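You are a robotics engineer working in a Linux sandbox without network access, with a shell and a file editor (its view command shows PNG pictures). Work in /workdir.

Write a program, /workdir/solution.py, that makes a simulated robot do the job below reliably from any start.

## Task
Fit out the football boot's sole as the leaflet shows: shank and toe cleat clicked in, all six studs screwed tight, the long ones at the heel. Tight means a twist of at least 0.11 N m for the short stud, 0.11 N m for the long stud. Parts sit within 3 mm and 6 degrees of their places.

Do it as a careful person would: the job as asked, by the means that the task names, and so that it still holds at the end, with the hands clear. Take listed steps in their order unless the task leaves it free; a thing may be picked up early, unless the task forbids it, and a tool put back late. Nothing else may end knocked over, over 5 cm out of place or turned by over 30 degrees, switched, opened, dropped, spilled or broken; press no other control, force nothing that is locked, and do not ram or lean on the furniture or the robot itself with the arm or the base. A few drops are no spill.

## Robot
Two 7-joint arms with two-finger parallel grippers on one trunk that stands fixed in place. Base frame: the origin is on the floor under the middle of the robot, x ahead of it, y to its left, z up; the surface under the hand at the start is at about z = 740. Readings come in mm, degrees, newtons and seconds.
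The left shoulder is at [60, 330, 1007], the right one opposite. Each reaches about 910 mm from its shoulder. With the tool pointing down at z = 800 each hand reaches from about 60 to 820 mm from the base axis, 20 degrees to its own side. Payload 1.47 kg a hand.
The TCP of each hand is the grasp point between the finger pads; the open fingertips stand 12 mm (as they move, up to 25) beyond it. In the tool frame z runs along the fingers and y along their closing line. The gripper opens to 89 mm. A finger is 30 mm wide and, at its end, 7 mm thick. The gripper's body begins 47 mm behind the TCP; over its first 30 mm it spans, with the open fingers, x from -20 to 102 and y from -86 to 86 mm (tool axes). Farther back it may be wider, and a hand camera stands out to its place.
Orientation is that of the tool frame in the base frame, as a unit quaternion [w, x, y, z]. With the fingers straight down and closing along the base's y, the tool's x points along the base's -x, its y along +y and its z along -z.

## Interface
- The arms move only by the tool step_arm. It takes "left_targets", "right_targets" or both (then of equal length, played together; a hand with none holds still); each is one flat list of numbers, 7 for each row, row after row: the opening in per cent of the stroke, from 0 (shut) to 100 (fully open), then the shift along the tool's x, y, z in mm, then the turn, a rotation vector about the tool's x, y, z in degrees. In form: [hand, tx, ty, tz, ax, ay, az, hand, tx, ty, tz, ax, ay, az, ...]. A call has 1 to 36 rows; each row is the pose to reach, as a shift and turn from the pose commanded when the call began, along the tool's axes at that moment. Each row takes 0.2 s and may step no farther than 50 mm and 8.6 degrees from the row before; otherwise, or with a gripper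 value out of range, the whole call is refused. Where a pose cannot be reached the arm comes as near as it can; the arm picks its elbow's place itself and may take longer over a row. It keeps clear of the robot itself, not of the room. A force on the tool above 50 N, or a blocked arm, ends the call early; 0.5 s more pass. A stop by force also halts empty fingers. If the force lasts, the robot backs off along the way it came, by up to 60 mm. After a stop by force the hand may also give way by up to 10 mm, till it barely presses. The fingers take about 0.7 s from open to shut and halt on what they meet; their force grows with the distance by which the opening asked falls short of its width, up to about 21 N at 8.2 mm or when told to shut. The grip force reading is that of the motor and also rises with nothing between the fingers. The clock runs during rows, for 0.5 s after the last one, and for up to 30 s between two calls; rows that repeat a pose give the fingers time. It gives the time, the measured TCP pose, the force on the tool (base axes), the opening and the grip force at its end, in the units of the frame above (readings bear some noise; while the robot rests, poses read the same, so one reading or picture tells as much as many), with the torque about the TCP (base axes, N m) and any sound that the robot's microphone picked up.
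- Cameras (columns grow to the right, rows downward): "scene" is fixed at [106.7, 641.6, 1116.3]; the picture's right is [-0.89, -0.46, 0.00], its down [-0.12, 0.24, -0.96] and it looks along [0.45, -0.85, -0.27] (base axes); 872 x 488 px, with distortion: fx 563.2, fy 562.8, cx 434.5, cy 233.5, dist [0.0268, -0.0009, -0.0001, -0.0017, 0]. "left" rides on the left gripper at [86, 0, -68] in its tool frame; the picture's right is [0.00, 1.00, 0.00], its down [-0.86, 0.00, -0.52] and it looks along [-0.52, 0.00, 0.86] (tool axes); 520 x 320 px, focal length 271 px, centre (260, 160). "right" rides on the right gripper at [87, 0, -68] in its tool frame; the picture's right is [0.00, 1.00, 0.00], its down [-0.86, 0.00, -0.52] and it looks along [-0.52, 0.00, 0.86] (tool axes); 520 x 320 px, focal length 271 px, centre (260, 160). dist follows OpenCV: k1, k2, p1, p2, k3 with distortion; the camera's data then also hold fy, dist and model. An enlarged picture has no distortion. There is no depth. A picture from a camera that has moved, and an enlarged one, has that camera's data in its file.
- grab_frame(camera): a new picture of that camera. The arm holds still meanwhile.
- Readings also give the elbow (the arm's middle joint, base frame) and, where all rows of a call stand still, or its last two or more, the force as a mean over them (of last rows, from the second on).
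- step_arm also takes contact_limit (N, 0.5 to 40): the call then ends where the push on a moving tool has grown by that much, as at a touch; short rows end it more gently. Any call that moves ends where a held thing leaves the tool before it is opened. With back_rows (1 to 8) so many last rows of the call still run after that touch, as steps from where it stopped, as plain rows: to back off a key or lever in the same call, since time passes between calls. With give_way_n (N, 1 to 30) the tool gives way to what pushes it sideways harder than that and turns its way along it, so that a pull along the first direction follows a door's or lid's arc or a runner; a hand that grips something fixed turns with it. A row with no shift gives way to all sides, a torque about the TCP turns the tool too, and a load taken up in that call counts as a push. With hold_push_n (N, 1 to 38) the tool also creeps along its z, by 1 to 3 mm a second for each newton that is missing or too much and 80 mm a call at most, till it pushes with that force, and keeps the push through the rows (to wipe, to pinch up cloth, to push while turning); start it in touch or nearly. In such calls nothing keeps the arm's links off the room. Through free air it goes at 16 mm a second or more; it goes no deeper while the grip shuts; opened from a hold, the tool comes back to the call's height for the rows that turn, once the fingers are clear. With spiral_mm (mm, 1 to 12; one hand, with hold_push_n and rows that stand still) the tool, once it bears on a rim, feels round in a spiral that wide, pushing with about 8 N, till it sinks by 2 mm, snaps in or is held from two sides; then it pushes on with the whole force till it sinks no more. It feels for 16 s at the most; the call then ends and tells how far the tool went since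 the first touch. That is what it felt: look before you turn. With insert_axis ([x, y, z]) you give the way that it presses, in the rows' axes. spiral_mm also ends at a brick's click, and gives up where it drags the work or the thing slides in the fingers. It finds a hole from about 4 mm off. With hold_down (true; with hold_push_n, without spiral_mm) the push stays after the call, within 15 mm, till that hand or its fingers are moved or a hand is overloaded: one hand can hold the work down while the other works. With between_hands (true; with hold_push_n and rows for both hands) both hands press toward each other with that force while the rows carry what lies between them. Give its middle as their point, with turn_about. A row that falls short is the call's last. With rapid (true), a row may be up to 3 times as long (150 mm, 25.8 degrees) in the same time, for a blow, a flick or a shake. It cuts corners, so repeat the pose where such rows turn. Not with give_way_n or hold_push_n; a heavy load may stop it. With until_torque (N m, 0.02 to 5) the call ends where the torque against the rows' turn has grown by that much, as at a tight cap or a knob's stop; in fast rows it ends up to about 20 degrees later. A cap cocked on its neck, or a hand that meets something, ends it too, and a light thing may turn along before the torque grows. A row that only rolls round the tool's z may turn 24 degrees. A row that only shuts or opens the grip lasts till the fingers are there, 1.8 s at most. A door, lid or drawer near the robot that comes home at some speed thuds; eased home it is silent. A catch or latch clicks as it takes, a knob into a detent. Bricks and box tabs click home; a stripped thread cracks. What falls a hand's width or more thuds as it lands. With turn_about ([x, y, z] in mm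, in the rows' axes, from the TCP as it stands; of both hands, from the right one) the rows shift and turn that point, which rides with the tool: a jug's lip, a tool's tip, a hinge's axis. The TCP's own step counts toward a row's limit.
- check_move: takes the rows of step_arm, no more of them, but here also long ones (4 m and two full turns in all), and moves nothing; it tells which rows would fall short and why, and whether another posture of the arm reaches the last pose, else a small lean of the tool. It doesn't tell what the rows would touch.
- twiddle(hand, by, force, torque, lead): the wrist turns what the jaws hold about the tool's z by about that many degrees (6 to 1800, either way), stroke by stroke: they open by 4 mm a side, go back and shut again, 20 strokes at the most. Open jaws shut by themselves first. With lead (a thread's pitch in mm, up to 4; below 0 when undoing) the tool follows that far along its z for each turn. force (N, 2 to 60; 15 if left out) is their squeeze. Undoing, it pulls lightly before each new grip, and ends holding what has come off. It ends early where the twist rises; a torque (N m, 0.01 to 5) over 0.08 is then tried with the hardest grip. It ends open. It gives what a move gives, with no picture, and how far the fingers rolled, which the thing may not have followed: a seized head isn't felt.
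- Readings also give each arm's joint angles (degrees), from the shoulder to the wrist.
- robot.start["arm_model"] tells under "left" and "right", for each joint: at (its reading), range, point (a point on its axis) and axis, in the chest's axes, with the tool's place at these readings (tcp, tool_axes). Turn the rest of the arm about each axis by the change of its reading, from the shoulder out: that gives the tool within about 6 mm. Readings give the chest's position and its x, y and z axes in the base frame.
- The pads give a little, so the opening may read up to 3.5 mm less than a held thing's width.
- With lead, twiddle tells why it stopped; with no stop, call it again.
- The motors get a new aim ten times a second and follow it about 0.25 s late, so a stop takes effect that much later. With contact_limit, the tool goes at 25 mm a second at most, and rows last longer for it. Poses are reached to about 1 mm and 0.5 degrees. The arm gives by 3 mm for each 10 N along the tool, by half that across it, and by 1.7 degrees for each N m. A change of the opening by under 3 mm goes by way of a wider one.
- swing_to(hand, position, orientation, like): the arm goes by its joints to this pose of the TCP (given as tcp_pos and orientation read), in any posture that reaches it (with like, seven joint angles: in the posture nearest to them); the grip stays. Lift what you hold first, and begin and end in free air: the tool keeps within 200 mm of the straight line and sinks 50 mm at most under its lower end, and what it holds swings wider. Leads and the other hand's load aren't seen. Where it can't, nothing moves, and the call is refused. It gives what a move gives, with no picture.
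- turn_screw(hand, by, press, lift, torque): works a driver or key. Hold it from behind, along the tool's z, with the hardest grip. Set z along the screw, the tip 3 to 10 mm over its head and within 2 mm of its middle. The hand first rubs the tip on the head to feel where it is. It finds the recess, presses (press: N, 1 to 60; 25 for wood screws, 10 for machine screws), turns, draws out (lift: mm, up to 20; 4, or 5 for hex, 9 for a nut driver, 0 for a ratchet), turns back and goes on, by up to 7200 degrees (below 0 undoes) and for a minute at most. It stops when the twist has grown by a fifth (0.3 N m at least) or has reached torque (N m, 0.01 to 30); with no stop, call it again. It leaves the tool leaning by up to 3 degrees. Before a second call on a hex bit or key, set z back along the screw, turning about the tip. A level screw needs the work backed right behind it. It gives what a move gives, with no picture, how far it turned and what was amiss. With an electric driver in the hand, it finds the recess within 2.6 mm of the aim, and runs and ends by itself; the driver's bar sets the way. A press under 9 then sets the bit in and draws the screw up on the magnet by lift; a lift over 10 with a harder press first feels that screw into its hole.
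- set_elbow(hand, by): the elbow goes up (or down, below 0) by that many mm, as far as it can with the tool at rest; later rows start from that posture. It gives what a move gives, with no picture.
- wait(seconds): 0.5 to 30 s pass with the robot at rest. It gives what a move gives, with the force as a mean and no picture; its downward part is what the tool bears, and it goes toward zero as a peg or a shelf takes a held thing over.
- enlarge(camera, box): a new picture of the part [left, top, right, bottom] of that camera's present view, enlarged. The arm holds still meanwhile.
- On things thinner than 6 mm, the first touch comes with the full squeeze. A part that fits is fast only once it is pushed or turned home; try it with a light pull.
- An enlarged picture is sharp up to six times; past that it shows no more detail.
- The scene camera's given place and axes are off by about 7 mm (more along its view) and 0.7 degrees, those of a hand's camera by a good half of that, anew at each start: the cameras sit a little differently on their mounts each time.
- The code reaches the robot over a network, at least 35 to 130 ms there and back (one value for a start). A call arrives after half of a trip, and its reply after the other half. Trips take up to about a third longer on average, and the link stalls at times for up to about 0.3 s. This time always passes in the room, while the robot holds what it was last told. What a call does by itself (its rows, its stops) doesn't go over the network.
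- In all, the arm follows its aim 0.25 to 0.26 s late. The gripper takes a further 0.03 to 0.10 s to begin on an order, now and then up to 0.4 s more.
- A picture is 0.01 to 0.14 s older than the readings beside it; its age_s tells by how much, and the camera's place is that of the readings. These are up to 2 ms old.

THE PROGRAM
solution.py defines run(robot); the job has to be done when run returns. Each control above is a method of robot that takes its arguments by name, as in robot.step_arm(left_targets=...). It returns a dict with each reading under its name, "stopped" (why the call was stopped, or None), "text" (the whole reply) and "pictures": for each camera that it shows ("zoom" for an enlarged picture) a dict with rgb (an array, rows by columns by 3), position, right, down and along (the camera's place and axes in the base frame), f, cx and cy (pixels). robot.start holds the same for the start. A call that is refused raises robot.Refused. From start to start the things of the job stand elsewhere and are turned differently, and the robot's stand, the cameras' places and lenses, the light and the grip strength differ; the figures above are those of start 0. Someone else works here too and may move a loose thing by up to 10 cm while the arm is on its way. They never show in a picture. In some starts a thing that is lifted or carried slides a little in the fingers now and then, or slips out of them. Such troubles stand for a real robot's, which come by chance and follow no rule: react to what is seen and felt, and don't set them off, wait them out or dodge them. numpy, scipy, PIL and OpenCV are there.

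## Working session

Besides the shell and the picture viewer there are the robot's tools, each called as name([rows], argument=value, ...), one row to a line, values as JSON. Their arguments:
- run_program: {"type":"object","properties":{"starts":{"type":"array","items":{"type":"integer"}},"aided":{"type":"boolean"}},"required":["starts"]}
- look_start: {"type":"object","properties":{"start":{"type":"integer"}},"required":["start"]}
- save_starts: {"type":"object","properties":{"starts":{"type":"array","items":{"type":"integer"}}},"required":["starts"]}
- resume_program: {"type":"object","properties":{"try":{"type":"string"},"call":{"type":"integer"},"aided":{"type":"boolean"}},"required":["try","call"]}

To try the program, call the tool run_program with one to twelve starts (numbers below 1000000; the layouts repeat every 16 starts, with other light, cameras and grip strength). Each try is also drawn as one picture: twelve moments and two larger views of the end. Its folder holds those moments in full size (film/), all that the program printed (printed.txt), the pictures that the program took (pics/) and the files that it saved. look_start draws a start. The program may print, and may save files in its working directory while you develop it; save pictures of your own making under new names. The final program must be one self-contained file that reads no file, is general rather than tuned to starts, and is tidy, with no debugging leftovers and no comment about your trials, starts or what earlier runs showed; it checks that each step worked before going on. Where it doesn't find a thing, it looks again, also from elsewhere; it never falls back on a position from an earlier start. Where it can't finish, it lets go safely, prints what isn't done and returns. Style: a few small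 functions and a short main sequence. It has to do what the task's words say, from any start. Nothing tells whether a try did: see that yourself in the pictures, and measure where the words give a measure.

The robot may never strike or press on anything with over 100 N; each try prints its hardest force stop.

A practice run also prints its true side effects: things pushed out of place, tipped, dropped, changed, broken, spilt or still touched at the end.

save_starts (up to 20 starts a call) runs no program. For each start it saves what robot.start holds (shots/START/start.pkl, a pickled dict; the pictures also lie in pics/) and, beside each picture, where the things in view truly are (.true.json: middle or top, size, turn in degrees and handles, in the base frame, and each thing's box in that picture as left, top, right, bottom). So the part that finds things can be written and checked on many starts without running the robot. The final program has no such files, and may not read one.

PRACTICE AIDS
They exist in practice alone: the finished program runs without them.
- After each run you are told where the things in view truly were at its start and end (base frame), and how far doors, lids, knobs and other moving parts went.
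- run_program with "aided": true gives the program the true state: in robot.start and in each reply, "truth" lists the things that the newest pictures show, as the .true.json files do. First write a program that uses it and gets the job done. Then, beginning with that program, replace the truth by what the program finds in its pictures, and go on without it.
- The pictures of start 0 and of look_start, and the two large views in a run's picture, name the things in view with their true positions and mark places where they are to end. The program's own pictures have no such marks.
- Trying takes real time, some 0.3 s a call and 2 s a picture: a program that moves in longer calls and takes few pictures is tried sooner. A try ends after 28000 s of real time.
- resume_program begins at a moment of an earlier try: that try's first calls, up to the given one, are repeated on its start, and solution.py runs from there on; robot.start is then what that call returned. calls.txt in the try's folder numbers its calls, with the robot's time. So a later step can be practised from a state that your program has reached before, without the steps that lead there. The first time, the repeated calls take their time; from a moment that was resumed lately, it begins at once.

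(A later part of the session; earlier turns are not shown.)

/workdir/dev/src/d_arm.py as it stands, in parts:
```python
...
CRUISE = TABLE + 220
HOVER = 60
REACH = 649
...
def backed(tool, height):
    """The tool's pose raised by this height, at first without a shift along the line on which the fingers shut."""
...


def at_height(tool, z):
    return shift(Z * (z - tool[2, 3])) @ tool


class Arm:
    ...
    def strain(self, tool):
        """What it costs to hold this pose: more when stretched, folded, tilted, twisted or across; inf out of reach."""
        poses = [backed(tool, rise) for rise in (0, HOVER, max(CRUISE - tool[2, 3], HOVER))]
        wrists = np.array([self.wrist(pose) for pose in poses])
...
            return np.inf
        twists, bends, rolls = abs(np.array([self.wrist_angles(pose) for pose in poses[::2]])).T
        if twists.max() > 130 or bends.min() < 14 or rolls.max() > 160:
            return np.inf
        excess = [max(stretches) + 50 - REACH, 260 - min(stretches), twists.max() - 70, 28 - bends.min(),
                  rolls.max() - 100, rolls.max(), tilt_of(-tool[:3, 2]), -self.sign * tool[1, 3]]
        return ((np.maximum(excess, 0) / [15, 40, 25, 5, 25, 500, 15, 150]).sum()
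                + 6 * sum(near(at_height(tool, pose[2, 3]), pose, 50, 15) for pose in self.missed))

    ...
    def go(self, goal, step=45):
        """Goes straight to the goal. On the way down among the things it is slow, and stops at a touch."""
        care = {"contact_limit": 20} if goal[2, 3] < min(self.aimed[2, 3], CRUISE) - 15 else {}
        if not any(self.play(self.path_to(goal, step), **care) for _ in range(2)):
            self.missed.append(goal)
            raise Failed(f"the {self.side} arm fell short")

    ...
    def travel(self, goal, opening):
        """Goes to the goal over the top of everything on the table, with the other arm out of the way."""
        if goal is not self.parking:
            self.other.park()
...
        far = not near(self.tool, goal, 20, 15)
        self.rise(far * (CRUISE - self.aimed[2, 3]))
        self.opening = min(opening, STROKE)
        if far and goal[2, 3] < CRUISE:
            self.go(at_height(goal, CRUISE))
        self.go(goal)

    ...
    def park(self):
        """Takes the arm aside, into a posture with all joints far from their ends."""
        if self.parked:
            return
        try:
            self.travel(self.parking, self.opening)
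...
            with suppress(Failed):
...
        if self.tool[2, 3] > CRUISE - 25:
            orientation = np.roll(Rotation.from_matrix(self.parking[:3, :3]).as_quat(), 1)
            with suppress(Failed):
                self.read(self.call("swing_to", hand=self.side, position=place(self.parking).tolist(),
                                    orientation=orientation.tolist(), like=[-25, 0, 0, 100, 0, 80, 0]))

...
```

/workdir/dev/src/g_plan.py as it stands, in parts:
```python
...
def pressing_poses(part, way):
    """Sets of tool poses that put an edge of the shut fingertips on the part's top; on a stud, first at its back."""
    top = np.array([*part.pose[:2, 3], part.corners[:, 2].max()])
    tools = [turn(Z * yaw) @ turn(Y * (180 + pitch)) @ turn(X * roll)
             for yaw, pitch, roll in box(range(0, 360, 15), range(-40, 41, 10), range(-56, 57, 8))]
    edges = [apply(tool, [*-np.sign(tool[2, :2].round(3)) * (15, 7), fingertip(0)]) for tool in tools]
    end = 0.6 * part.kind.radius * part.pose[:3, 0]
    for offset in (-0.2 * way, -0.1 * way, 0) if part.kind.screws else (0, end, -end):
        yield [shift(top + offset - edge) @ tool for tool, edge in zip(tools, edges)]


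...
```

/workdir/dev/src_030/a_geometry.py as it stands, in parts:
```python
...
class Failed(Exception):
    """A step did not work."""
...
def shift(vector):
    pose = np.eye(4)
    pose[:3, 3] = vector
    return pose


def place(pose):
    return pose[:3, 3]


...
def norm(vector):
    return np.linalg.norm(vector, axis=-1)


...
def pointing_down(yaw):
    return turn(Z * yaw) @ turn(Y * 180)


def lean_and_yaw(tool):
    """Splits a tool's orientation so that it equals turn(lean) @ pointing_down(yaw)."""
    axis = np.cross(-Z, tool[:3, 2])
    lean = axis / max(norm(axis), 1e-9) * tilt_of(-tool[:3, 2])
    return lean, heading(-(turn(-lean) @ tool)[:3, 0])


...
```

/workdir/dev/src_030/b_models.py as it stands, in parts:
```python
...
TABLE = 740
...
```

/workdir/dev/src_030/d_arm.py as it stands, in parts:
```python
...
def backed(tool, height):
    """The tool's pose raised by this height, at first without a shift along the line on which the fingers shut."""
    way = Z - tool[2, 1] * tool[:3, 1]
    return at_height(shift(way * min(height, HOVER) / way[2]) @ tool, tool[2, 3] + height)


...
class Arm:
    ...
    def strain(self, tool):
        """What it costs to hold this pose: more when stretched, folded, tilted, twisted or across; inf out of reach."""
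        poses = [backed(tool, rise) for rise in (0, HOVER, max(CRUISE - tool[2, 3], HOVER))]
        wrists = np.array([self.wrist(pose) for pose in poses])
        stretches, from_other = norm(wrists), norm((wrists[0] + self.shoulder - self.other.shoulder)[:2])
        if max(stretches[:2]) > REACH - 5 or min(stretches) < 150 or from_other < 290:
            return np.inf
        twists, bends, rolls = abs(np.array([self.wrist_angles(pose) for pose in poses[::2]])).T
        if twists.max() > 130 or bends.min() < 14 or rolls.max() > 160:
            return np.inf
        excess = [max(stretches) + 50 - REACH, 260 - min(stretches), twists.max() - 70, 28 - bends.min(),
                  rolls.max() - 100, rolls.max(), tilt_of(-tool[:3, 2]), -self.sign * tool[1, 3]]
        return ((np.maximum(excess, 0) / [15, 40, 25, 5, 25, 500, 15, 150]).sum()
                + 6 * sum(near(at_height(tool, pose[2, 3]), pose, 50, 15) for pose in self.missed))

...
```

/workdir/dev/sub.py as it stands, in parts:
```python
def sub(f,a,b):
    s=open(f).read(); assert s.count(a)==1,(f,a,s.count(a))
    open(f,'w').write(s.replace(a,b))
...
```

```bash
cd /workdir/dev; cat src/g_plan.py src/h_hands.py; cat t40.py
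```

```text
# ---------------------------------------------------------------- choosing how to move a part

PITCHES = (0, -10, 10, -20, 20, -30, 30, -39, 39)


@dataclass
class Move:
    """An arm takes a part at the tool pose grasp, and puts it at the pose target."""
    arm: Arm
    part: Part
    grasp: np.ndarray
    width: float
    opening: float
    target: np.ndarray
    cost: float

    @property
    def held(self):
        return inverse(self.grasp) @ self.part.pose

    @property
    def release(self):
        return self.target @ inverse(self.held)


def room_round(planes, tool, points):
    """How far these points of the tool stay from a convex body."""
    return (planes @ tool @ points).max(0).min()


def crowding(obstacles, tool, width, opening):
    """What it costs to have the gripper this near to things as it shuts or opens; inf if it would touch them."""
    points, room = gripper_skin(round(width), round(opening)), np.inf
    for planes in obstacles:
        room = min(room, room_round(planes, tool, points))
        if room < 1.2:
            return np.inf
    return max(4 - room, 0)


def square_frames(part):
    """Poses at the part's middle whose y axes are the lines along which fingers shut squarely on it."""
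    if part.tilt < 20:
        return [part.pose @ turn(Z * yaw) for yaw in range(0, 360, part.kind.period)]
    middle = np.array([*part.pose[:2, 3], max(part.pose[2, 3], part.corners[:, 2].min() + 7.5)])
    return [shift(middle) @ turn(Z * (heading(part.pose[:3, 0]) + yaw)) for yaw in (90, 270)]


def any_frames(part):
    """The same, and others that turn the part in the fingers, lean farther or sideways, or take it by one end."""
    for yaw in range(0, 360, 15):
        if part.kind.screws or yaw % 90 in (0, 15, 75):
            frame = square_frames(part)[0] @ turn(Z * yaw)
            end = apply(inverse(frame), part.corners)[:, 0].max() - 14
            for along, roll, pitch in box((0, -end, end) if end > 5 else (0,), (0, -8, 8, -16, 16), (0, -15, 15)):
                yield frame @ shift(X * along) @ turn(X * roll) @ turn(Y * pitch)


def grasps(bench, arms, part, frames):
    """Cost, arm, tool pose and width of the ways to shut the fingers on the part, cheapest first."""
    options = []
    for frame, pitch, arm in itertools.product(frames, PITCHES, arms):
        across = apply(inverse(frame), part.corners)[:, 1]
        width = np.ptp(across)
        middle = frame @ turn(Y * (180 + pitch)) @ shift([0, across.min() + width / 2, -fingertip(width)])
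        cost = (arm.strain(middle) + abs(frame[2, 1]) * 10 + norm(place(frame) - place(part.pose)) / 8
                + 0.5 * (not near(arm.tool, middle, 120, 15)) + bench.tried_before(middle))
        if cost < np.inf:
            for aside, depth in itertools.product((0, -4, 4, -8, 8, -11, 11), (2, 3, 4.5, 6, 7.5)):
                extra = abs(aside) / 8 + abs(depth - 3.5) / 6 + 1.5 * (depth < 3)
                options.append((cost + extra, arm, middle @ shift([aside, 0, depth]), width))
    return sorted(options, key=first)


def best_move(bench, arms, part, frames, targets, surcharge=lambda index: 0):
    """The cheapest way to take the part and put it at one of the targets, or None."""
    obstacles, best, least, tries = bench.obstacles(part), None, np.inf, 0
    for cost, arm, grasp, width in grasps(bench, arms, part, frames):
        if cost > least or tries > 40:
            break
        if crowding(obstacles, grasp, width, width + 7) == np.inf or not arm.clears(bench.landmarks, grasp):
            continue
        extra, opening = min((crowding(obstacles, grasp, width, width + margin) + 8 / margin, width + margin)
                             for margin in (14, 7))
        tries += bool(best)
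        tools = [target @ inverse(part.pose) @ grasp for target in targets]
        for total, index in sorted((cost + extra + arm.strain(tool), index) for index, tool in enumerate(tools)):
            if total >= least:
                break
            total += crowding(obstacles, tools[index], width, width + 5)
            if total < least and arm.clears(bench.landmarks, tools[index]) and total + surcharge(index) < least:
                least = total + surcharge(index)
                best = Move(arm, part, grasp, width, opening, targets[index], least)
    return best


def direct_move(bench, arms, part, goal):
    """A move straight to the part's place on the sole, or None. The bridge is held aside, to clear the shank's end."""
    if part.tilt < 60:
        asides = (-7, 7) if part.kind is BRIDGE else (0,)
        frames = [frame @ shift(X * aside) for frame in square_frames(part) for aside in asides]
        turns = range(0, 360, 30 if part.kind.screws else 180)
        return best_move(bench, arms, part, frames, [goal @ turn(Z * yaw) for yaw in turns])


def relay_move(bench, arms, part, goal, frames, tilt, drop=0):
    """A move to an open spot, where the part is let go at this tilt and this far over the table; or None."""
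    kind, side = part.kind, 1 if part.pose[2, 1] > 0 else -1
    targets = [kind.resting(spot + Z * drop, yaw, side * tilt)
               for spot in bench.open_spots(arms, place(part.pose)) for yaw in range(0, 360, 30)]

    @lru_cache
    def cost_from_there(index):
        if tilt > (60 if kind.screws else 20):
            return 0
        onward = direct_move(bench, arms, Part(kind, targets[index]), goal)
        return onward.cost if onward else 30

    return best_move(bench, arms, part, frames, targets, cost_from_there)


def raising_move(bench, arms, part, goal):
    """A move that brings a fallen part nearer to upright, or None."""
    if part.tilt > 60:
        tilt = 112 if part.tilt > 130 else 85 if part.tilt > 110 else part.kind.safe_tilt
        moves = (relay_move(bench, arms, part, goal, square_frames(part), tilt, drop) for drop in (0, 6, 12))
        return next(filter(None, moves), None)


def clearing_move(bench, arms, part, goal):
    """A move out of a tight place with whatever grip can be had there, or None."""
    return relay_move(bench, arms, part, goal, any_frames(part), part.tilt)


def pressing_poses(part, way):
    """Sets of tool poses that put an edge of the shut fingertips on the part's top; on a stud, first at its back."""
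    top = np.array([*part.pose[:2, 3], part.corners[:, 2].max()])
    tools = [turn(Z * yaw) @ turn(Y * (180 + pitch)) @ turn(X * roll)
             for yaw, pitch, roll in box(range(0, 360, 15), range(-40, 41, 10), range(-64, 65, 8))]
    edges = [apply(tool, [*-np.sign(tool[2, :2].round(3)) * (15, 7), fingertip(0)]) for tool in tools]
    end = 0.6 * part.kind.radius * part.pose[:3, 0]
    for offset in (-0.2 * way, -0.1 * way, 0) if part.kind.screws else (0, end, -end):
        yield [shift(top + offset - edge) @ tool for tool, edge in zip(tools, edges)]


def ways_out(bench, part):
    """The shifts by which the part can slide freely and without a fall, those that end with the most room first."""
    solids, columns = ([planes for planes in bench.obstacles(part, flag) if len(planes) > 1] for flag in (True, False))
    outline = apply(part.pose, part.kind.solid.points)

    def rooms(bodies, way):
        return np.array([outside(planes, outline + way).min() for planes in bodies])

    least = np.minimum(rooms(solids, 0), 0) - 1
    ways = [way for way in ring(40, 0, sides=16) if bench.has_ground(place(part.pose) + 1.5 * way)
            and all((rooms(solids, way * step / 10) > least).all() for step in range(1, 11))]
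    return sorted(ways, key=lambda way: -rooms(columns, way).min())


def dragging_move(bench, arms, part, goal):
    """A move that drags the part into the open under the shut fingertips, or None. They may reach under the boot."""
    obstacles = bench.obstacles(part, overhangs=True)

    def clear(tool):
        poses = itertools.chain([tool, shift(Z * 12) @ tool], (backed(tool, rise) for rise in (30, 60, 90, 130)))
        return all(crowding(obstacles, pose, 0, 0) < 2 for pose in poses)

    def cost(arm, tool):
        return arm.strain(tool) + bench.tried_before(tool) if arm.clears(bench.landmarks, tool) else np.inf

    for way in ways_out(bench, part):
        for tools in pressing_poses(part, way):
            moves = [Move(arm, part, tool, 0, 0, shift(way) @ part.pose, cost(arm, tool) + cost(arm, shift(way) @ tool))
                     for tool in tools if clear(tool) and clear(shift(way) @ tool) for arm in arms]
            if any(move.cost < np.inf for move in moves):
                return min(moves, key=lambda move: move.cost)
    return None


def planners_for(bench, part):
    """The ways to move a part, the best first. One that was taken in vain where it lies is first got out of there."""
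    planners = [direct_move, raising_move, clearing_move, dragging_move]
    tries = sum(norm(place(grasp) - place(part.pose)) < 45 for grasp in bench.tried_grasps)
    skipped = (0, 0, 2, 2, 3)[tries % 5]
    return planners[skipped:] + planners[:skipped]
# ---------------------------------------------------------------- handling the parts

ATTEMPTS = 16


def plan(bench, arms, kind, goal):
    """The cheapest move that brings a part of this kind to the goal, or nearer to that. Strays on the sole go first."""
    parts = [part for part in bench.loose_ones(kind) if part.pose[2, 3] > bench.level + SOLE] or bench.loose_ones(kind)
    for planners in zip(*[planners_for(bench, part) for part in parts]):
        moves = list(filter(None, (planner(bench, arms, part, goal) for planner, part in zip(planners, parts))))
        if moves:
            return min(moves, key=lambda move: move.cost)
    bench.loose = [part for part in bench.loose if part.kind is not kind]
    raise Failed(f"the fingers cannot get at the {kind.name}")


def look_for(bench, arm, expected):
    """Notes how the expected part lies now, looking from other sides if need be."""
    for roll in (None, 0, 90, -90):
        with suppress(Failed):
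            if roll is not None:
                arm.aim(place(expected.pose), roll, 200)
            part = identify(bench, arm, [expected.kind], place(expected.pose), 15, expected.views)
            if part:
                bench.note(part)
                return part
    raise Failed(f"the {expected.kind.name} is not where it was expected")


def approach(bench, arms, kind, goal):
    """Brings a hand over a part, and returns a move that rests on a fresh look, if possible from where it begins."""
    move = plan(bench, arms, kind, goal)
    for looks in range(1, 6):
        arm, hover = move.arm, backed(move.grasp, HOVER)
        arm.travel(hover, move.opening)
        bench.loose.remove(move.part)
        part = look_for(bench, arm, move.part)
        move = plan(bench, arms, kind, goal)
        if move.part is part and (looks > 3 or move.arm is arm and near(hover, backed(move.grasp, HOVER), 20, 15)):
            return move
    raise Failed(f"the looks at the {kind.name} disagree")


def pick_up(bench, move):
    """Takes the part and lifts it, gently at first in case it is fast."""
    arm = move.arm
    arm.travel(backed(move.grasp, HOVER), move.opening)
    arm.settle(backed(move.grasp, 24))
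    bench.loose.remove(move.part)
    bench.tried_grasps.append(move.grasp)
    if arm.feel(move.grasp, 4, 3):
        raise Failed(f"the fingers met something over the {move.part.kind.name}")
    arm.grip(0)
    arm.last_grasp = move.grasp = move.grasp @ shift(place(inverse(move.grasp) @ arm.tool) * [1, 0, 1])
    narrowest = min(move.width, np.ptp(move.part.kind.corners[:, 1]))
    if not narrowest - 3.5 < arm.gap < move.width + 3.5 or arm.feel(backed(arm.aimed, 12), 15, 3):
        arm.grip(move.opening)
        raise Failed(f"the {move.part.kind.name} did not come up")
    arm.rise(HOVER - 12, 15)


def carry(bench, move):
    """Takes the held part to just over its target, as low as things on the way allow, so that it cannot fall far."""
    arm, goal, obstacles = move.arm, shift(Z * 22) @ move.release, bench.obstacles(move.part)
    corners = apply(move.held, move.part.kind.corners)
    points = np.hstack([gripper_skin(round(move.width), round(move.width)), np.c_[corners, np.ones(len(corners))].T])

    def lowest_clear(tool):
        poses = (at_height(tool, z) for z in np.arange(bench.level + 85, CRUISE, 15))
        return next((pose[2, 3] for pose in poses if arm.clears(bench.landmarks, pose)
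                     and all(room_round(planes, pose, points) > 35 for planes in obstacles)), CRUISE)

    path = [arm.aimed, *arm.path_to(goal, 15)]
    rows = np.arange(len(path))
    heights = ([lowest_clear(tool) for tool in path] - 30 * abs(rows - rows[:, None])).max(1)
    arm.go(at_height(path[0], heights[0]))
    if arm.play(list(map(at_height, path, heights))):
        arm.go(goal)
    else:
        arm.travel(goal, 0)


def pose_in_hand(move):
    """How the part sits in the fingers now: it may have slid, tipped or rolled between the pads."""
    arm, kind = move.arm, move.part.kind
    if not arm.holds_something():
        raise Failed(f"the {kind.name} slipped out")
    rolled = turn(Z * 30 * (kind.screws and abs(arm.gap - move.width) > 1.6))
    pose, (x, y, z) = arm.tool @ move.held @ rolled, arm.tool[:3, :3].T
    view = arm.close_up_round(place(pose), kind.radius + 12)
    poses = [nudged(pose, np.r_[z * depth, y * pitch]) for depth in range(-9, 10, 3) for pitch in range(-24, 25, 8)]
    freedoms = np.array([np.r_[x, 0, 0, 0], np.r_[z, 0, 0, 0], np.r_[0, 0, 0, 4 * y]])
    score, seen = best_fit(kind.solid, poses, view, np.arange(-12, 13)[:, None] * x, freedoms)
    across = norm(view.pixels(place(seen)) - view.pixels(place(pose))) / view.pixels_per_mm(place(pose))
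    slid = across > 2.2 or norm(rotvec(seen @ inverse(pose))) > (8 if kind.screws else 4)
    return inverse(arm.tool) @ seen @ inverse(rolled) if score > FAIR_MATCH and slid else move.held


def lower(arm, tool, force):
    """Creeps down to this pose of the tool, or a little past it, until something bears."""
    arm.settle(shift(Z * 12) @ tool)
    arm.feel(shift(Z * -8) @ tool, force, 1)


def let_go(arm):
    """Eases off, so that no push flicks the part away, then opens a little and lifts clear."""
    for _ in range(2):
        force = arm.reply[f"{arm.side}_force"] @ arm.tool[:3, :3]
        if norm(force) > 5:
            arm.follow([arm.aimed @ shift(0.8 * force * GIVE)] * 2)
    arm.grip(arm.gap + 4)
    arm.rise(HOVER, 15)


def put_down(arm, tool):
    lower(arm, tool, 3)
    let_go(arm)


def lay_aside(bench, move):
    pick_up(bench, move)
    carry(bench, move)
    put_down(move.arm, move.release)


def drag(bench, move):
    """Presses lightly on the part with the shut fingertips, and draws it along the table."""
    arm = move.arm
    arm.travel(backed(move.grasp, HOVER), 0)
    bench.loose.remove(move.part)
    bench.tried_grasps.append(move.grasp)
    lower(arm, move.grasp, 3)
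    sunk = max(move.grasp[2, 3] - arm.aimed[2, 3], 0)
    arm.feel(shift(-Z * (sunk + 1)) @ move.release, 15, 3)
    arm.rise(HOVER, 15)


def put_in(bench, move):
    """Sets the held part on the sole, and feels it into place unless it has plainly gone home."""
    arm, kind = move.arm, move.part.kind
    tool = move.target @ inverse(pose_in_hand(move))
    cost = arm.strain(tool) + crowding(bench.obstacles(move.part), shift(Z) @ tool, move.width, move.width + 5)
    if cost == np.inf and not near(tool, move.release, 3, 4):
        raise Failed(f"the {kind.name} has moved too far in the fingers")
    arm.clicked = False
    lower(arm, tool, 10 if kind.clicks else 6)
    home = arm.clicked if kind.clicks else not kind.screws and arm.tool[2, 3] < tool[2, 3] + 2.5
    if not home and arm.holds_something():
        down = (-arm.tool[2, :3]).tolist()
        arm.follow([arm.aimed] * 3, hold_push_n=14 if kind.clicks else 10, spiral_mm=4, insert_axis=down)
    let_go(arm)
    if kind.clicks and not arm.clicked:
        raise Failed(f"the {kind.name} is not clicked in")


def on_the_sole(arm, kind, *places):
    """The part that a close look shows at one of these poses, or None."""
    view = arm.close_up_round(place(places[0]), kind.radius + 10)
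    for pose in places:
        poses = [pose @ turn(Z * yaw) for yaw in (range(0, 60, 8) if kind.screws else (-4, 0, 4))]
        score, seen = best_fit(kind.solid, poses, view, grid(6))
        if score > GOOD_MATCH and norm(place(seen) - place(pose)) < (2.5 if kind.clicks else 1.6):
            return Part(kind, shift(place(pose) - place(seen)) @ seen)


def bring(bench, arms, kind, goal):
    """Moves a part once. Returns it if it is then at the goal, or None if it lies on the table to be taken anew."""
    move = approach(bench, arms, kind, goal)
    if norm(place(move.target) - place(goal)) > 1:
        (lay_aside if move.width else drag)(bench, move)
        look_for(bench, move.arm, Part(kind, move.target))
        return None
    pick_up(bench, move)
    carry(bench, move)
    put_in(bench, move)
    part = on_the_sole(move.arm, kind, goal)
    if not part:
        raise Failed(f"the {kind.name} does not sit in its place")
    return part


def tighten(arms, stud, home):
    """Screws a stud down, and tells whether it came to withstand the torque."""
    def grasp_at(yaw, turned=0):
        # Any higher and the fingers ride up the stud's cone; any lower and they sweep against the shank.
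        thread_left = np.clip(thread - turned * PITCH / 360, 0, 2.3)
        return shift(place(home) + Z * (thread_left - 0.3 + fingertip(17))) @ pointing_down(yaw)

    thread = stud.pose[2, 3] - home[2, 3]
    grasps_round = [(arm, grasp_at(heading(stud.pose[:3, 0]) + yaw)) for arm in arms for yaw in range(0, 360, 60)]
    arm, tool = min(grasps_round, key=lambda grasp: grasp[0].strain(grasp[1]) + 3 * grasp[0].parked)
    arm.travel(backed(tool, HOVER), 26)
    turned = stops = 0
    for _ in range(6):
        arm.settle(tool)
        stopped = arm.read(arm.call("twiddle", hand=arm.side, by=540, lead=PITCH, torque=TIGHT))
        if stopped and "rose to the torque" not in stopped:
            arm.grip(32)
            raise Failed(f"the fingers lost the {stud.kind.name}")
        turned, stops = turned + arm.reply["fingers rolled"], stops + 1 if stopped else 0
        tool = grasp_at(lean_and_yaw(arm.tool)[1], turned)
        if stops > (turned < LEAST_TURN):
            break
    arm.rise(HOVER, 15)
    if stops and turned < LEAST_TURN and not on_the_sole(arm, stud.kind, home):
        raise Failed(f"the {stud.kind.name} jammed before it was down")
    if stops:
        stud.pose = shift(place(home)) @ turn(Z * lean_and_yaw(tool)[1])
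    return stops > 0


def stand_back(arms):
    """Puts back what a hand still holds and takes both arms aside. Returns where the work was broken off."""
    arm = min(arms, key=lambda arm: arm.parked)
    if arm.holds_something():
        arm.park()
        with suppress(Failed):
            arm.travel(shift(Z * 22) @ arm.last_grasp, 0)
            put_down(arm, arm.last_grasp)
    broken_off = place(arm.tool)
    for arm in arms:
        arm.park()
    return broken_off


def already_there(bench, arms, kind, home, goal):
    """The part if a look shows it in its place after all. One that is askew or has to click is noted as loose."""
    arm = min(arms, key=lambda arm: norm(place(goal) - arm.shoulder))
    with suppress(Failed):
        arm.aim(place(goal), 0, 170)
        part = on_the_sole(arm, kind, goal, home)
        if part and not kind.clicks:
            return Part(kind, shift(place(home) - place(part.pose)) @ part.pose)
        part = part or identify(bench, arm, [kind], place(goal), 12)
        if part:
            bench.note(part)
    return None


def do_step(bench, arms, kind, spot, yaw):
    """Fits one part and returns it, looking and trying anew after each mishap."""
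    home = bench.boot @ shift(spot + Z * kind.grip_height) @ turn(Z * yaw)
    goal = shift(Z * (STUD_SET - STUD_HOME) * kind.screws) @ home
    part, last_seen, bench.tried_grasps = None, place(goal), []
    for _ in range(ATTEMPTS):
        if not part and kind in bench.missing() and not hunt(bench, arms, kind, last_seen):
            raise Failed(f"no {kind.name} was found")
        try:
            part = part or bring(bench, arms, kind, goal)
            if part and (not kind.screws or tighten(arms, part, home)):
                return part
            if part:
                bench.note(part)
            part = None
        except Failed as trouble:
            print(f"Trying again: {trouble}.")
            last_seen = stand_back(arms)
            part = already_there(bench, arms, kind, home, goal)
    raise Failed(f"the {kind.name} could not be fitted")


def popped_out(bench, arms):
    """The steps to do again because their parts were heard to pop out during a later one."""
    clicked = [part for part in bench.fitted if part.kind.clicks]
    popped = {min(clicked, key=lambda part: norm(place(part.pose) - spot)) for arm in arms for spot in arm.pops}
    popped.discard(bench.fitted[-1])
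    for arm in arms:
        arm.pops.clear()
    for part in popped:
        bench.fitted.remove(part)
        bench.note(part)
    return [step for step in STEPS if step[0] in [part.kind for part in popped]]


def run(robot):
    arms = left, right = Arm(robot, "left"), Arm(robot, "right")
    left.other, right.other = right, left
    to_do = STEPS
    try:
        bench = Bench(calibrate(arms, find_boot(arms)))
        survey(bench, arms)
        while to_do:
            bench.fitted.append(do_step(bench, arms, *to_do[0]))
            to_do = popped_out(bench, arms) + to_do[1:]
    except Failed as trouble:
        print(f"Stopped, as {trouble}. Not done: {', '.join(kind.name for kind, *_ in to_do)}.")
    stand_back(arms)
from t23 import *
RUNS={**{s:f'/workdir/runs/013_start{s}' for s in (0,1,2,6,9,10,12)},**{s:f'/workdir/runs/016_start{s}' for s in (3,4,5,7,8,11,13,14,15)}}
def world(s):
    d=RUNS[s]; r,arms,b=setup(s); b=Bench(rboot(d)); b.bare=cv2.imread(d+'/bare.png',0)>0; b.find_leaflet()
    last=[int(l[1:].split()[0]) for l in open(d+'/log.txt') if 'survey missing' in l][0]
    for n,rec in recs(d,'id'):
        if n<=last and rec['found']: b.note(Part(KN[rec['found'][0]],rec['found'][1]))
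    for a in arms: a.tool=a.aimed=a.parking
    return arms,b
def goals(b):
    for k,xyz,yaw in STEPS:
        home=b.boot@shift(xyz+Z*k.grip_height)@turn(Z*yaw); yield k,home,shift(Z*(STUD_SET-STUD_HOME)*k.screws)@home
def chain(b,arms,part,goal):
    out=[]; k=part.kind; b.loose.append(part)
    for n in range(6):
        for pl in PLANNERS:
            m=pl(b,arms,part,goal)
            if m: break
        b.loose.remove(part)
        if not m: return out+[None]
        out.append((pl.__name__[:3],m))
        if pl is direct_move: return out
        part=Part(k,k.resting(np.array([*place(m.target)[:2],b.level]),heading(m.target[:3,0]),0 if not k.screws and tilt_of(m.target[:3,2])<60 else min(k.tilts,key=lambda x:abs(x-tilt_of(m.target[:3,2]))))); b.loose.append(part)
    b.loose.remove(part); return out+[None]
PLANNERS=[globals()[n] for n in ('direct_move','raising_move','clearing_move','dragging_move') if n in globals()]
def show(c): return ' '.join('NONE' if x is None else f"{x[0]}:{x[1].arm.side[0]}{x[1].cost:.1f}t{tilt_of(-x[1].grasp[:3,2]):.0f}>{tilt_of(-x[1].release[:3,2]):.0f}" for x in c)
if __name__=='__main__':
  for s in map(int,sys.argv[1:]):
    arms,b=world(s); print('layout',s,len(b.loose),bool(b.leaflet),flush=True)
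    for k,home,goal in goals(b):
        if not b.loose_ones(k): print('  missing',k.name); continue
        part=b.loose_ones(k)[0]; b.loose.remove(part); t0=time.time(); c=chain(b,arms,part,goal)
        if c[-1] is None or len(c)>1: print(f'  {k.name} t{part.tilt:.0f} {place(part.pose).round()}',show(c),[place(x[1].target)[:2].round() for x in c[:-1]],f'{time.time()-t0:.0f}s',flush=True)
        b.fitted.append(Part(k,home))
```

```bash
cd /workdir/dev; diff -rq src src_030; python3 - <<'P'
from sub import *
f='src/d_arm.py'
sub(f,'''    way = Z - tool[2, 1] * tool[:3, 1]
    return at_height(shift(way * min(height, HOVER) / way[2]) @ tool, tool[2, 3] + height)
''','''    way, slanted = Z - tool[2, 1] * tool[:3, 1], min(height, np.clip(TABLE + 100 - tool[2, 3], 20, HOVER))
    return at_height(shift(way * slanted / way[2]) @ tool, tool[2, 3] + height)
''')
sub(f,'''        stretches, from_other = norm(wrists), norm((wrists[0] + self.shoulder - self.other.shoulder)[:2])
        if max(stretches[:2]) > REACH - 5 or min(stretches) < 150 or from_other < 290:
            return np.inf
''','''        stretches, spots = norm(wrists), (wrists + self.shoulder)[:, :2]
        cramped = min(norm(spots)) < 170 or min(norm(spots - self.other.shoulder[:2])) < 290
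        if max(stretches[:2]) > REACH - 5 or min(stretches) < 150 or cramped:
            return np.inf
''')
sub(f,'''            self.other.park()
        far =''','''            self.other.park()
            if self.other.sign * self.other.tool[1, 3] < 400:
                raise Failed(f"the {self.other.side} arm is in the way")
        far =''')
sub(f,'''        with suppress(Failed):
            self.travel(self.parking, self.opening)
        if self.tool[2, 3]''','''        try:
            self.travel(self.parking, self.opening)
        except Failed:
            with suppress(Failed):
                self.go(shift([*self.tool[:2, 3], max(self.tool[2, 3], CRUISE)]) @ pointing_down(lean_and_yaw(self.tool)[1]))
        if self.tool[2, 3]''')
sub(f,'''            with suppress(Failed):
                self.go(shift([*self.tool[:2, 3], max(self.tool[2, 3], CRUISE)]) @ pointing_down(lean_and_yaw(self.tool)[1]))
''','''            upright = shift(place(self.tool)) @ pointing_down(lean_and_yaw(self.tool)[1])
            with suppress(Failed):
                self.go(at_height(upright, max(upright[2, 3], CRUISE)))
''')
sub('src/g_plan.py','range(-64, 65, 8)','range(-56, 57, 8)')
P
./build.sh; awk 'length>120' src/*.py; nproc; (for s in 0 3 7 12; do timeout 100 python3 t40.py $s > /tmp/t40_$s.txt 2>&1 & done; wait); cat /tmp/t40_*.txt
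```

```text
1446 lines
2
layout 0 11 True
layout 12 11 True
  long stud t104 [ 529. -228.  749.] rai:r15.8t10>54 dir:r5.9t10>29 [array([ 593., -151.])] 3s
layout 3 11 True
  forefoot rail t0 [488. 172. 745.] cle:l14.9t24>24 dir:l3.4t0>0 [array([453., 279.])] 13s
  short stud t90 [ 463. -131.  749.] cle:r6.3t25>25 rai:l14.8t0>49 dir:r4.4t20>19 [array([ 353., -201.]), array([ 573., -261.])] 8s
  short stud t90 [ 407. -134.  749.] cle:r1.9t0>0 rai:r18.0t0>49 dir:l4.4t20>19 [array([333., -61.]), array([373., 359.])] 6s
layout 7 11 True
```

```bash
cd /workdir/dev; cp -r src src_031; cp ../solution.py solution_031.py; tail -5 ../solution.py
```

```text
            bench.fitted.append(do_step(bench, arms, *to_do[0]))
            to_do = popped_out(bench, arms) + to_do[1:]
    except Failed as trouble:
        print(f"Stopped, as {trouble}. Not done: {', '.join(kind.name for kind, *_ in to_do)}.")
    stand_back(arms)
```

run_program(starts=[240,241,242,243,244,245,246,247,248,249])

```text
start 240: the program ran to its end; ended at 1763 s after 541 calls; force stops 0; side effects: none; picture: runs/031_start240/film.png
truly, at the start (base frame, mm): forefoot rail middle [761.0, 55.0, 744.0], turned 154.0 degrees; forefoot rail middle [522.0, 222.0, 744.0], turned 22.0 degrees; heel bridge middle [501.0, 135.0, 744.0], turned -116.0 degrees; arch shank middle [697.0, 108.0, 746.0], turned 98.0 degrees; toe cleat middle [585.0, 101.0, 747.0], turned 21.0 degrees; short stud middle [405.0, -94.0, 750.0], turned 161.0 degrees; short stud middle [427.0, -332.0, 750.0], turned -177.0 degrees; short stud middle [655.0, -237.0, 750.0], turned 120.0 degrees; short stud middle [589.0, -325.0, 760.0], turned -39.0 degrees; long stud middle [505.0, -322.0, 752.0], turned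 131.0 degrees; long stud middle [585.0, -418.0, 752.0], turned -113.0 degrees
truly, at the end (base frame, mm): forefoot rail middle [569.0, -121.0, 877.0], turned 90.0 degrees; forefoot rail middle [618.0, -120.0, 877.0], turned 90.0 degrees; heel bridge middle [595.0, -13.0, 877.0], turned 180.0 degrees; arch shank middle [595.0, -58.0, 879.0], turned 90.0 degrees; toe cleat middle [591.0, -177.0, 880.0], turned -90.0 degrees; short stud middle [569.0, -145.0, 885.0], turned 44.0 degrees; short stud middle [618.0, -145.0, 885.0], turned 106.0 degrees; short stud middle [569.0, -97.0, 885.0], turned 105.0 degrees; short stud middle [618.0, -97.0, 885.0], turned -132.0 degrees; long stud middle [575.0, -14.0, 887.0], turned 48.0 degrees; long stud middle [616.0, -14.0, 887.0], turned 76.0 degrees; new roughing drum middle [465.0, 630.0, 758.0], turned -90.0 degrees; red scrap tray middle [625.0, 590.0, 760.0], turned -90.0 degrees
Trying again: the shank is not clicked in.
Trying again: the heel bridge did not come up.

start 241: the program ran to its end; ended at 1659 s after 495 calls; force stops 0; side effects: none; picture: runs/031_start241/film.png
truly, at the start (base frame, mm): forefoot rail middle [326.0, 132.0, 744.0], turned -169.0 degrees; forefoot rail middle [290.0, 255.0, 744.0], turned -179.0 degrees; heel bridge middle [396.0, 296.0, 744.0], turned -124.0 degrees; arch shank middle [587.0, 207.0, 746.0], turned -2.0 degrees; toe cleat middle [565.0, 137.0, 747.0], turned -133.0 degrees; short stud middle [287.0, -102.0, 750.0], turned 133.0 degrees; short stud middle [324.0, -242.0, 750.0], turned -141.0 degrees; short stud middle [538.0, -112.0, 750.0], turned -160.0 degrees; short stud middle [439.0, -175.0, 760.0], turned -39.0 degrees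; long stud middle [242.0, -115.0, 752.0], turned 154.0 degrees; long stud middle [565.0, -201.0, 752.0], turned 112.0 degrees
truly, at the end (base frame, mm): forefoot rail middle [468.0, 30.0, 877.0], turned 90.0 degrees; forefoot rail middle [419.0, 29.0, 877.0], turned 90.0 degrees; heel bridge middle [445.0, 136.0, 877.0], turned 180.0 degrees; arch shank middle [445.0, 92.0, 879.0], turned -90.0 degrees; toe cleat middle [441.0, -27.0, 880.0], turned -90.0 degrees; short stud middle [467.0, 5.0, 885.0], turned 49.0 degrees; short stud middle [418.0, 53.0, 885.0], turned 104.0 degrees; short stud middle [418.0, 5.0, 885.0], turned 104.0 degrees; short stud middle [467.0, 53.0, 885.0], turned -138.0 degrees; long stud middle [424.0, 136.0, 887.0], turned 106.0 degrees; long stud middle [465.0, 136.0, 887.0], turned 75.0 degrees; red scrap tray middle [475.0, 740.0, 760.0], turned -90.0 degrees; new roughing drum middle [315.0, 780.0, 758.0], turned -90.0 degrees

start 242: the program ran to its end; ended at 1653 s after 500 calls; force stops 0; side effects: none; picture: runs/031_start242/film.png
truly, at the start (base frame, mm): forefoot rail middle [430.0, 65.0, 744.0], turned -1.0 degrees; forefoot rail middle [462.0, 142.0, 744.0], turned -176.0 degrees; heel bridge middle [527.0, 146.0, 744.0], turned -83.0 degrees; arch shank middle [661.0, 163.0, 746.0], turned 90.0 degrees; toe cleat middle [622.0, 196.0, 747.0], turned 88.0 degrees; short stud middle [541.0, -229.0, 760.0], turned -90.0 degrees; short stud middle [398.0, -298.0, 750.0], turned -164.0 degrees; short stud middle [654.0, -200.0, 750.0], turned 116.0 degrees; short stud middle [589.0, -275.0, 760.0], turned -39.0 degrees; long stud middle [466.0, -255.0, 752.0], turned -87.0 degrees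; long stud middle [743.0, -218.0, 752.0], turned 142.0 degrees
truly, at the end (base frame, mm): forefoot rail middle [618.0, -71.0, 877.0], turned 90.0 degrees; forefoot rail middle [569.0, -71.0, 877.0], turned 90.0 degrees; heel bridge middle [595.0, 36.0, 877.0], turned 0.0 degrees; arch shank middle [595.0, -8.0, 879.0], turned 90.0 degrees; toe cleat middle [591.0, -127.0, 880.0], turned 90.0 degrees; short stud middle [617.0, -47.0, 885.0], turned 165.0 degrees; short stud middle [617.0, -95.0, 885.0], turned 106.0 degrees; short stud middle [569.0, -95.0, 885.0], turned -16.0 degrees; short stud middle [568.0, -47.0, 885.0], turned -135.0 degrees; long stud middle [574.0, 36.0, 887.0], turned 165.0 degrees; long stud middle [615.0, 36.0, 887.0], turned 44.0 degrees; red scrap tray middle [625.0, 640.0, 760.0], turned -90.0 degrees; spindle guard middle [608.0, 880.0, 847.0], turned -90.0 degrees
Trying again: the toe cleat did not come up.

start 243: the program ran to its end; ended at 2231 s after 743 calls; force stops 0; side effects: none; picture: runs/031_start243/film.png
truly, at the start (base frame, mm): forefoot rail middle [487.0, 172.0, 744.0], turned -175.0 degrees; forefoot rail middle [566.0, 270.0, 744.0], turned 68.0 degrees; heel bridge middle [380.0, 201.0, 744.0], turned -104.0 degrees; arch shank middle [580.0, 179.0, 746.0], turned 77.0 degrees; toe cleat middle [603.0, 69.0, 747.0], turned 180.0 degrees; short stud middle [407.0, -133.0, 748.0], turned -31.0 degrees; short stud middle [410.0, -269.0, 750.0], turned 161.0 degrees; short stud middle [464.0, -130.0, 748.0], turned -2.0 degrees; short stud middle [566.0, -155.0, 750.0], turned 7.0 degrees; long stud middle [441.0, -225.0, 762.0], turned -22.0 degrees; long stud middle [646.0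, -206.0, 752.0], turned -135.0 degrees
truly, at the end (base frame, mm): forefoot rail middle [468.0, -21.0, 877.0], turned -90.0 degrees; forefoot rail middle [518.0, -21.0, 877.0], turned -90.0 degrees; heel bridge middle [496.0, 86.0, 877.0], turned 0.0 degrees; arch shank middle [495.0, 42.0, 879.0], turned -90.0 degrees; toe cleat middle [491.0, -77.0, 880.0], turned -90.0 degrees; short stud middle [469.0, 3.0, 885.0], turned 94.0 degrees; short stud middle [517.0, -45.0, 885.0], turned 135.0 degrees; short stud middle [518.0, 3.0, 885.0], turned -74.0 degrees; short stud middle [469.0, -45.0, 885.0], turned -77.0 degrees; long stud middle [516.0, 86.0, 887.0], turned -137.0 degrees; long stud middle [474.0, 86.0, 887.0], turned -165.0 degrees
Trying again: the forefoot rail did not come up.
Trying again: the right arm was stopped: stopped in row 2 (right hand): the held thing left the tool; the commanded pose is now the measured one.

start 244: the program ran to its end; ended at 1971 s after 631 calls; force stops 0; side effects: none; picture: runs/031_start244/film.png
truly, at the start (base frame, mm): forefoot rail middle [337.0, -49.0, 744.0], turned 136.0 degrees; forefoot rail middle [343.0, 124.0, 744.0], turned 64.0 degrees; heel bridge middle [545.0, 152.0, 744.0], turned -98.0 degrees; arch shank middle [612.0, 301.0, 746.0], turned -162.0 degrees; toe cleat middle [548.0, 90.0, 747.0], turned -124.0 degrees; short stud middle [338.0, -119.0, 750.0], turned 107.0 degrees; short stud middle [392.0, -393.0, 750.0], turned -8.0 degrees; short stud middle [491.0, -216.0, 748.0], turned 102.0 degrees; short stud middle [548.0, -286.0, 750.0], turned -157.0 degrees; long stud middle [402.0, -329.0, 749.0], turned 43.0 degrees; long stud middle [489.0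, -371.0, 762.0], turned -5.0 degrees
truly, at the end (base frame, mm): forefoot rail middle [518.0, -121.0, 877.0], turned -90.0 degrees; forefoot rail middle [468.0, -121.0, 877.0], turned 90.0 degrees; heel bridge middle [495.0, -14.0, 877.0], turned 0.0 degrees; arch shank middle [495.0, -58.0, 879.0], turned 90.0 degrees; toe cleat middle [491.0, -177.0, 880.0], turned -90.0 degrees; short stud middle [518.0, -145.0, 885.0], turned -76.0 degrees; short stud middle [469.0, -97.0, 885.0], turned -77.0 degrees; short stud middle [518.0, -97.0, 885.0], turned 135.0 degrees; short stud middle [469.0, -145.0, 885.0], turned 104.0 degrees; long stud middle [516.0, -14.0, 887.0], turned -33.0 degrees; long stud middle [475.0, -14.0, 887.0], turned -17.0 degrees; red scrap tray middle [525.0, 590.0, 760.0], turned -90.0 degrees
Trying again: the toe cleat did not come up.
Trying again: the right arm was stopped: stopped in row 12 (right hand): the held thing left the tool; the commanded pose is now the measured one.

start 245: the program ran to its end; ended at 1638 s after 493 calls; force stops 0; side effects: none; picture: runs/031_start245/film.png
truly, at the start (base frame, mm): forefoot rail middle [342.0, 10.0, 744.0], turned 76.0 degrees; forefoot rail middle [625.0, 193.0, 744.0], turned 74.0 degrees; heel bridge middle [575.0, 320.0, 744.0], turned -55.0 degrees; arch shank middle [678.0, 301.0, 746.0], turned 118.0 degrees; toe cleat middle [730.0, 254.0, 747.0], turned -141.0 degrees; short stud middle [455.0, 4.0, 750.0], turned 133.0 degrees; short stud middle [415.0, -190.0, 750.0], turned 54.0 degrees; short stud middle [539.0, -129.0, 760.0], turned -56.0 degrees; short stud middle [539.0, -175.0, 760.0], turned -39.0 degrees; long stud middle [377.0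, -139.0, 752.0], turned -168.0 degrees; long stud middle [458.0, -251.0, 750.0], turned -81.0 degrees
truly, at the end (base frame, mm): forefoot rail middle [567.0, 29.0, 877.0], turned 90.0 degrees; forefoot rail middle [519.0, 29.0, 877.0], turned -90.0 degrees; heel bridge middle [545.0, 136.0, 877.0], turned 0.0 degrees; arch shank middle [545.0, 92.0, 879.0], turned 90.0 degrees; toe cleat middle [541.0, -27.0, 880.0], turned -90.0 degrees; short stud middle [568.0, 53.0, 885.0], turned -136.0 degrees; short stud middle [519.0, 5.0, 885.0], turned -15.0 degrees; short stud middle [519.0, 53.0, 885.0], turned -75.0 degrees; short stud middle [567.0, 5.0, 885.0], turned -135.0 degrees; long stud middle [524.0, 136.0, 887.0], turned 105.0 degrees; long stud middle [566.0, 136.0, 887.0], turned -14.0 degrees; red scrap tray middle [575.0, 740.0, 760.0], turned -90.0 degrees

start 246: the program ran to its end; ended at 1669 s after 507 calls; force stops 0; side effects: none; picture: runs/031_start246/film.png
truly, at the start (base frame, mm): forefoot rail middle [553.0, 146.0, 744.0], turned 153.0 degrees; forefoot rail middle [348.0, 275.0, 744.0], turned 49.0 degrees; heel bridge middle [417.0, 247.0, 744.0], turned -73.0 degrees; arch shank middle [601.0, 418.0, 746.0], turned -59.0 degrees; toe cleat middle [572.0, 326.0, 747.0], turned 154.0 degrees; short stud middle [291.0, 29.0, 750.0], turned -3.0 degrees; short stud middle [391.0, -221.0, 760.0], turned -73.0 degrees; short stud middle [353.0, 13.0, 750.0], turned 127.0 degrees; short stud middle [439.0, -175.0, 760.0], turned -39.0 degrees; long stud middle [281.0, -34.0, 752.0], turned -66.0 degrees; long stud middle [527.0, -227.0, 752.0], turned 62.0 degrees
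truly, at the end (base frame, mm): forefoot rail middle [467.0, 30.0, 877.0], turned 91.0 degrees; forefoot rail middle [419.0, 29.0, 877.0], turned -90.0 degrees; heel bridge middle [445.0, 137.0, 877.0], turned -180.0 degrees; arch shank middle [445.0, 92.0, 879.0], turned -90.0 degrees; toe cleat middle [441.0, -27.0, 880.0], turned 90.0 degrees; short stud middle [418.0, 5.0, 885.0], turned -135.0 degrees; short stud middle [418.0, 53.0, 885.0], turned 136.0 degrees; short stud middle [467.0, 53.0, 885.0], turned 164.0 degrees; short stud middle [467.0, 5.0, 885.0], turned -137.0 degrees; long stud middle [424.0, 136.0, 887.0], turned -135.0 degrees; long stud middle [465.0, 136.0, 887.0], turned 15.0 degrees
Trying again: the left arm was stopped: stopped in row 12 (left hand): the held thing left the tool; the commanded pose is now the measured one.

start 247: the program ran to its end; ended at 697 s after 320 calls; force stops 0; side effects: none; picture: runs/031_start247/film.png
truly, at the start (base frame, mm): forefoot rail middle [535.0, 281.0, 744.0], turned 109.0 degrees; forefoot rail middle [523.0, 134.0, 744.0], turned 133.0 degrees; heel bridge middle [761.0, 231.0, 744.0], turned -64.0 degrees; arch shank middle [686.0, 327.0, 746.0], turned -122.0 degrees; toe cleat middle [786.0, 122.0, 747.0], turned 103.0 degrees; short stud middle [493.0, -59.0, 750.0], turned -178.0 degrees; short stud middle [529.0, -315.0, 750.0], turned 162.0 degrees; short stud middle [639.0, -179.0, 760.0], turned -56.0 degrees; short stud middle [639.0, -225.0, 760.0], turned -39.0 degrees; long stud middle [480.0, -236.0, 752.0], turned -95.0 degrees; long stud middle [639.0, -271.0, 762.0], turned -5.0 degrees
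truly, at the end (base frame, mm): forefoot rail middle [639.0, -24.0, 877.0], turned 88.0 degrees; forefoot rail middle [668.0, -21.0, 877.0], turned 90.0 degrees; heel bridge middle [761.0, 231.0, 744.0], turned -64.0 degrees; arch shank middle [645.0, 42.0, 879.0], turned 90.0 degrees; toe cleat middle [641.0, -77.0, 880.0], turned 89.0 degrees; short stud middle [493.0, -59.0, 750.0], turned -178.0 degrees; short stud middle [529.0, -315.0, 750.0], turned 162.0 degrees; short stud middle [639.0, -179.0, 760.0], turned -56.0 degrees; short stud middle [639.0, -225.0, 760.0], turned -39.0 degrees; long stud middle [480.0, -236.0, 752.0], turned -95.0 degrees; long stud middle [639.0, -271.0, 762.0], turned -5.0 degrees; new roughing drum middle [515.0, 730.0, 758.0], turned -90.0 degrees; red scrap tray middle [675.0, 690.0, 760.0], turned -90.0 degrees
Trying again: the shank is not where it was expected.
Trying again: the left arm was stopped: stopped in row 4 (left hand): the held thing left the tool; the commanded pose is now the measured one.
Trying again: the fingers cannot get at the forefoot rail.
Trying again: the fingers cannot get at the forefoot rail.
Trying again: the fingers cannot get at the forefoot rail.
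Trying again: the fingers cannot get at the forefoot rail.
Trying again: the fingers cannot get at the forefoot rail.
Trying again: the fingers cannot get at the forefoot rail.
Trying again: the fingers cannot get at the forefoot rail.
Trying again: the fingers cannot get at the forefoot rail.
Trying again: the fingers cannot get at the forefoot rail.
Trying again: the fingers cannot get at the forefoot rail.
Trying again: the fingers cannot get at the forefoot rail.
Trying again: the fingers cannot get at the forefoot rail.
Trying again: the fingers cannot get at the forefoot rail.
Trying again: the fingers cannot get at the forefoot rail.
Trying again: the fingers cannot get at the forefoot rail.
Stopped, as the forefoot rail could not be fitted. Not done: forefoot rail, heel bridge, short stud, short stud, short stud, short stud, long stud, long stud.

start 248: the program ran to its end; ended at 1671 s after 506 calls; force stops 0; side effects: none; picture: runs/031_start248/film.png
truly, at the start (base frame, mm): forefoot rail middle [557.0, 97.0, 744.0], turned 155.0 degrees; forefoot rail middle [343.0, 40.0, 744.0], turned -129.0 degrees; heel bridge middle [431.0, 303.0, 744.0], turned -70.0 degrees; arch shank middle [552.0, 396.0, 746.0], turned 6.0 degrees; toe cleat middle [536.0, 308.0, 747.0], turned 7.0 degrees; short stud middle [361.0, -115.0, 750.0], turned -141.0 degrees; short stud middle [252.0, -187.0, 750.0], turned 50.0 degrees; short stud middle [537.0, 42.0, 750.0], turned -12.0 degrees; short stud middle [582.0, -111.0, 750.0], turned -74.0 degrees; long stud middle [255.0, -118.0, 752.0], turned -48.0 degrees; long stud middle [597.0, -221.0, 752.0], turned -162.0 degrees; leaflet middle [730.0, 20.0, 873.0], turned -90.0 degrees
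truly, at the end (base frame, mm): forefoot rail middle [467.0, 29.0, 877.0], turned 90.0 degrees; forefoot rail middle [418.0, 29.0, 877.0], turned -90.0 degrees; heel bridge middle [444.0, 136.0, 877.0], turned 0.0 degrees; arch shank middle [445.0, 92.0, 879.0], turned -90.0 degrees; toe cleat middle [441.0, -27.0, 880.0], turned 90.0 degrees; short stud middle [468.0, 53.0, 885.0], turned -166.0 degrees; short stud middle [468.0, 5.0, 885.0], turned -77.0 degrees; short stud middle [419.0, 53.0, 885.0], turned 164.0 degrees; short stud middle [419.0, 5.0, 885.0], turned 162.0 degrees; long stud middle [425.0, 136.0, 887.0], turned -134.0 degrees; long stud middle [466.0, 136.0, 887.0], turned -167.0 degrees; red scrap tray middle [475.0, 740.0, 760.0], turned -90.0 degrees; new roughing drum middle [315.0, 780.0, 758.0], turned -90.0 degrees
Trying again: the toe cleat did not come up.

start 249: the program ran to its end; ended at 1714 s after 521 calls; force stops 0; side effects: none; picture: runs/031_start249/film.png
truly, at the start (base frame, mm): forefoot rail middle [626.0, 258.0, 744.0], turned 81.0 degrees; forefoot rail middle [468.0, 304.0, 744.0], turned -137.0 degrees; heel bridge middle [542.0, 155.0, 744.0], turned -87.0 degrees; arch shank middle [448.0, 214.0, 746.0], turned -109.0 degrees; toe cleat middle [706.0, 10.0, 747.0], turned 166.0 degrees; short stud middle [422.0, -163.0, 750.0], turned 45.0 degrees; short stud middle [410.0, -351.0, 750.0], turned 136.0 degrees; short stud middle [526.0, -177.0, 750.0], turned 32.0 degrees; short stud middle [539.0, -275.0, 760.0], turned -39.0 degrees; long stud middle [358.0, -281.0, 752.0], turned -81.0 degrees; long stud middle [539.0, -321.0, 762.0], turned -5.0 degrees
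truly, at the end (base frame, mm): forefoot rail middle [568.0, -70.0, 877.0], turned -90.0 degrees; forefoot rail middle [519.0, -71.0, 877.0], turned 90.0 degrees; heel bridge middle [545.0, 37.0, 877.0], turned -180.0 degrees; arch shank middle [545.0, -8.0, 879.0], turned 90.0 degrees; toe cleat middle [541.0, -127.0, 880.0], turned 90.0 degrees; short stud middle [519.0, -95.0, 885.0], turned -14.0 degrees; short stud middle [568.0, -95.0, 885.0], turned 46.0 degrees; short stud middle [568.0, -47.0, 885.0], turned -46.0 degrees; short stud middle [519.0, -47.0, 885.0], turned -134.0 degrees; long stud middle [524.0, 36.0, 887.0], turned -164.0 degrees; long stud middle [565.0, 36.0, 887.0], turned -76.0 degrees
Trying again: the toe cleat is not clicked in.
```

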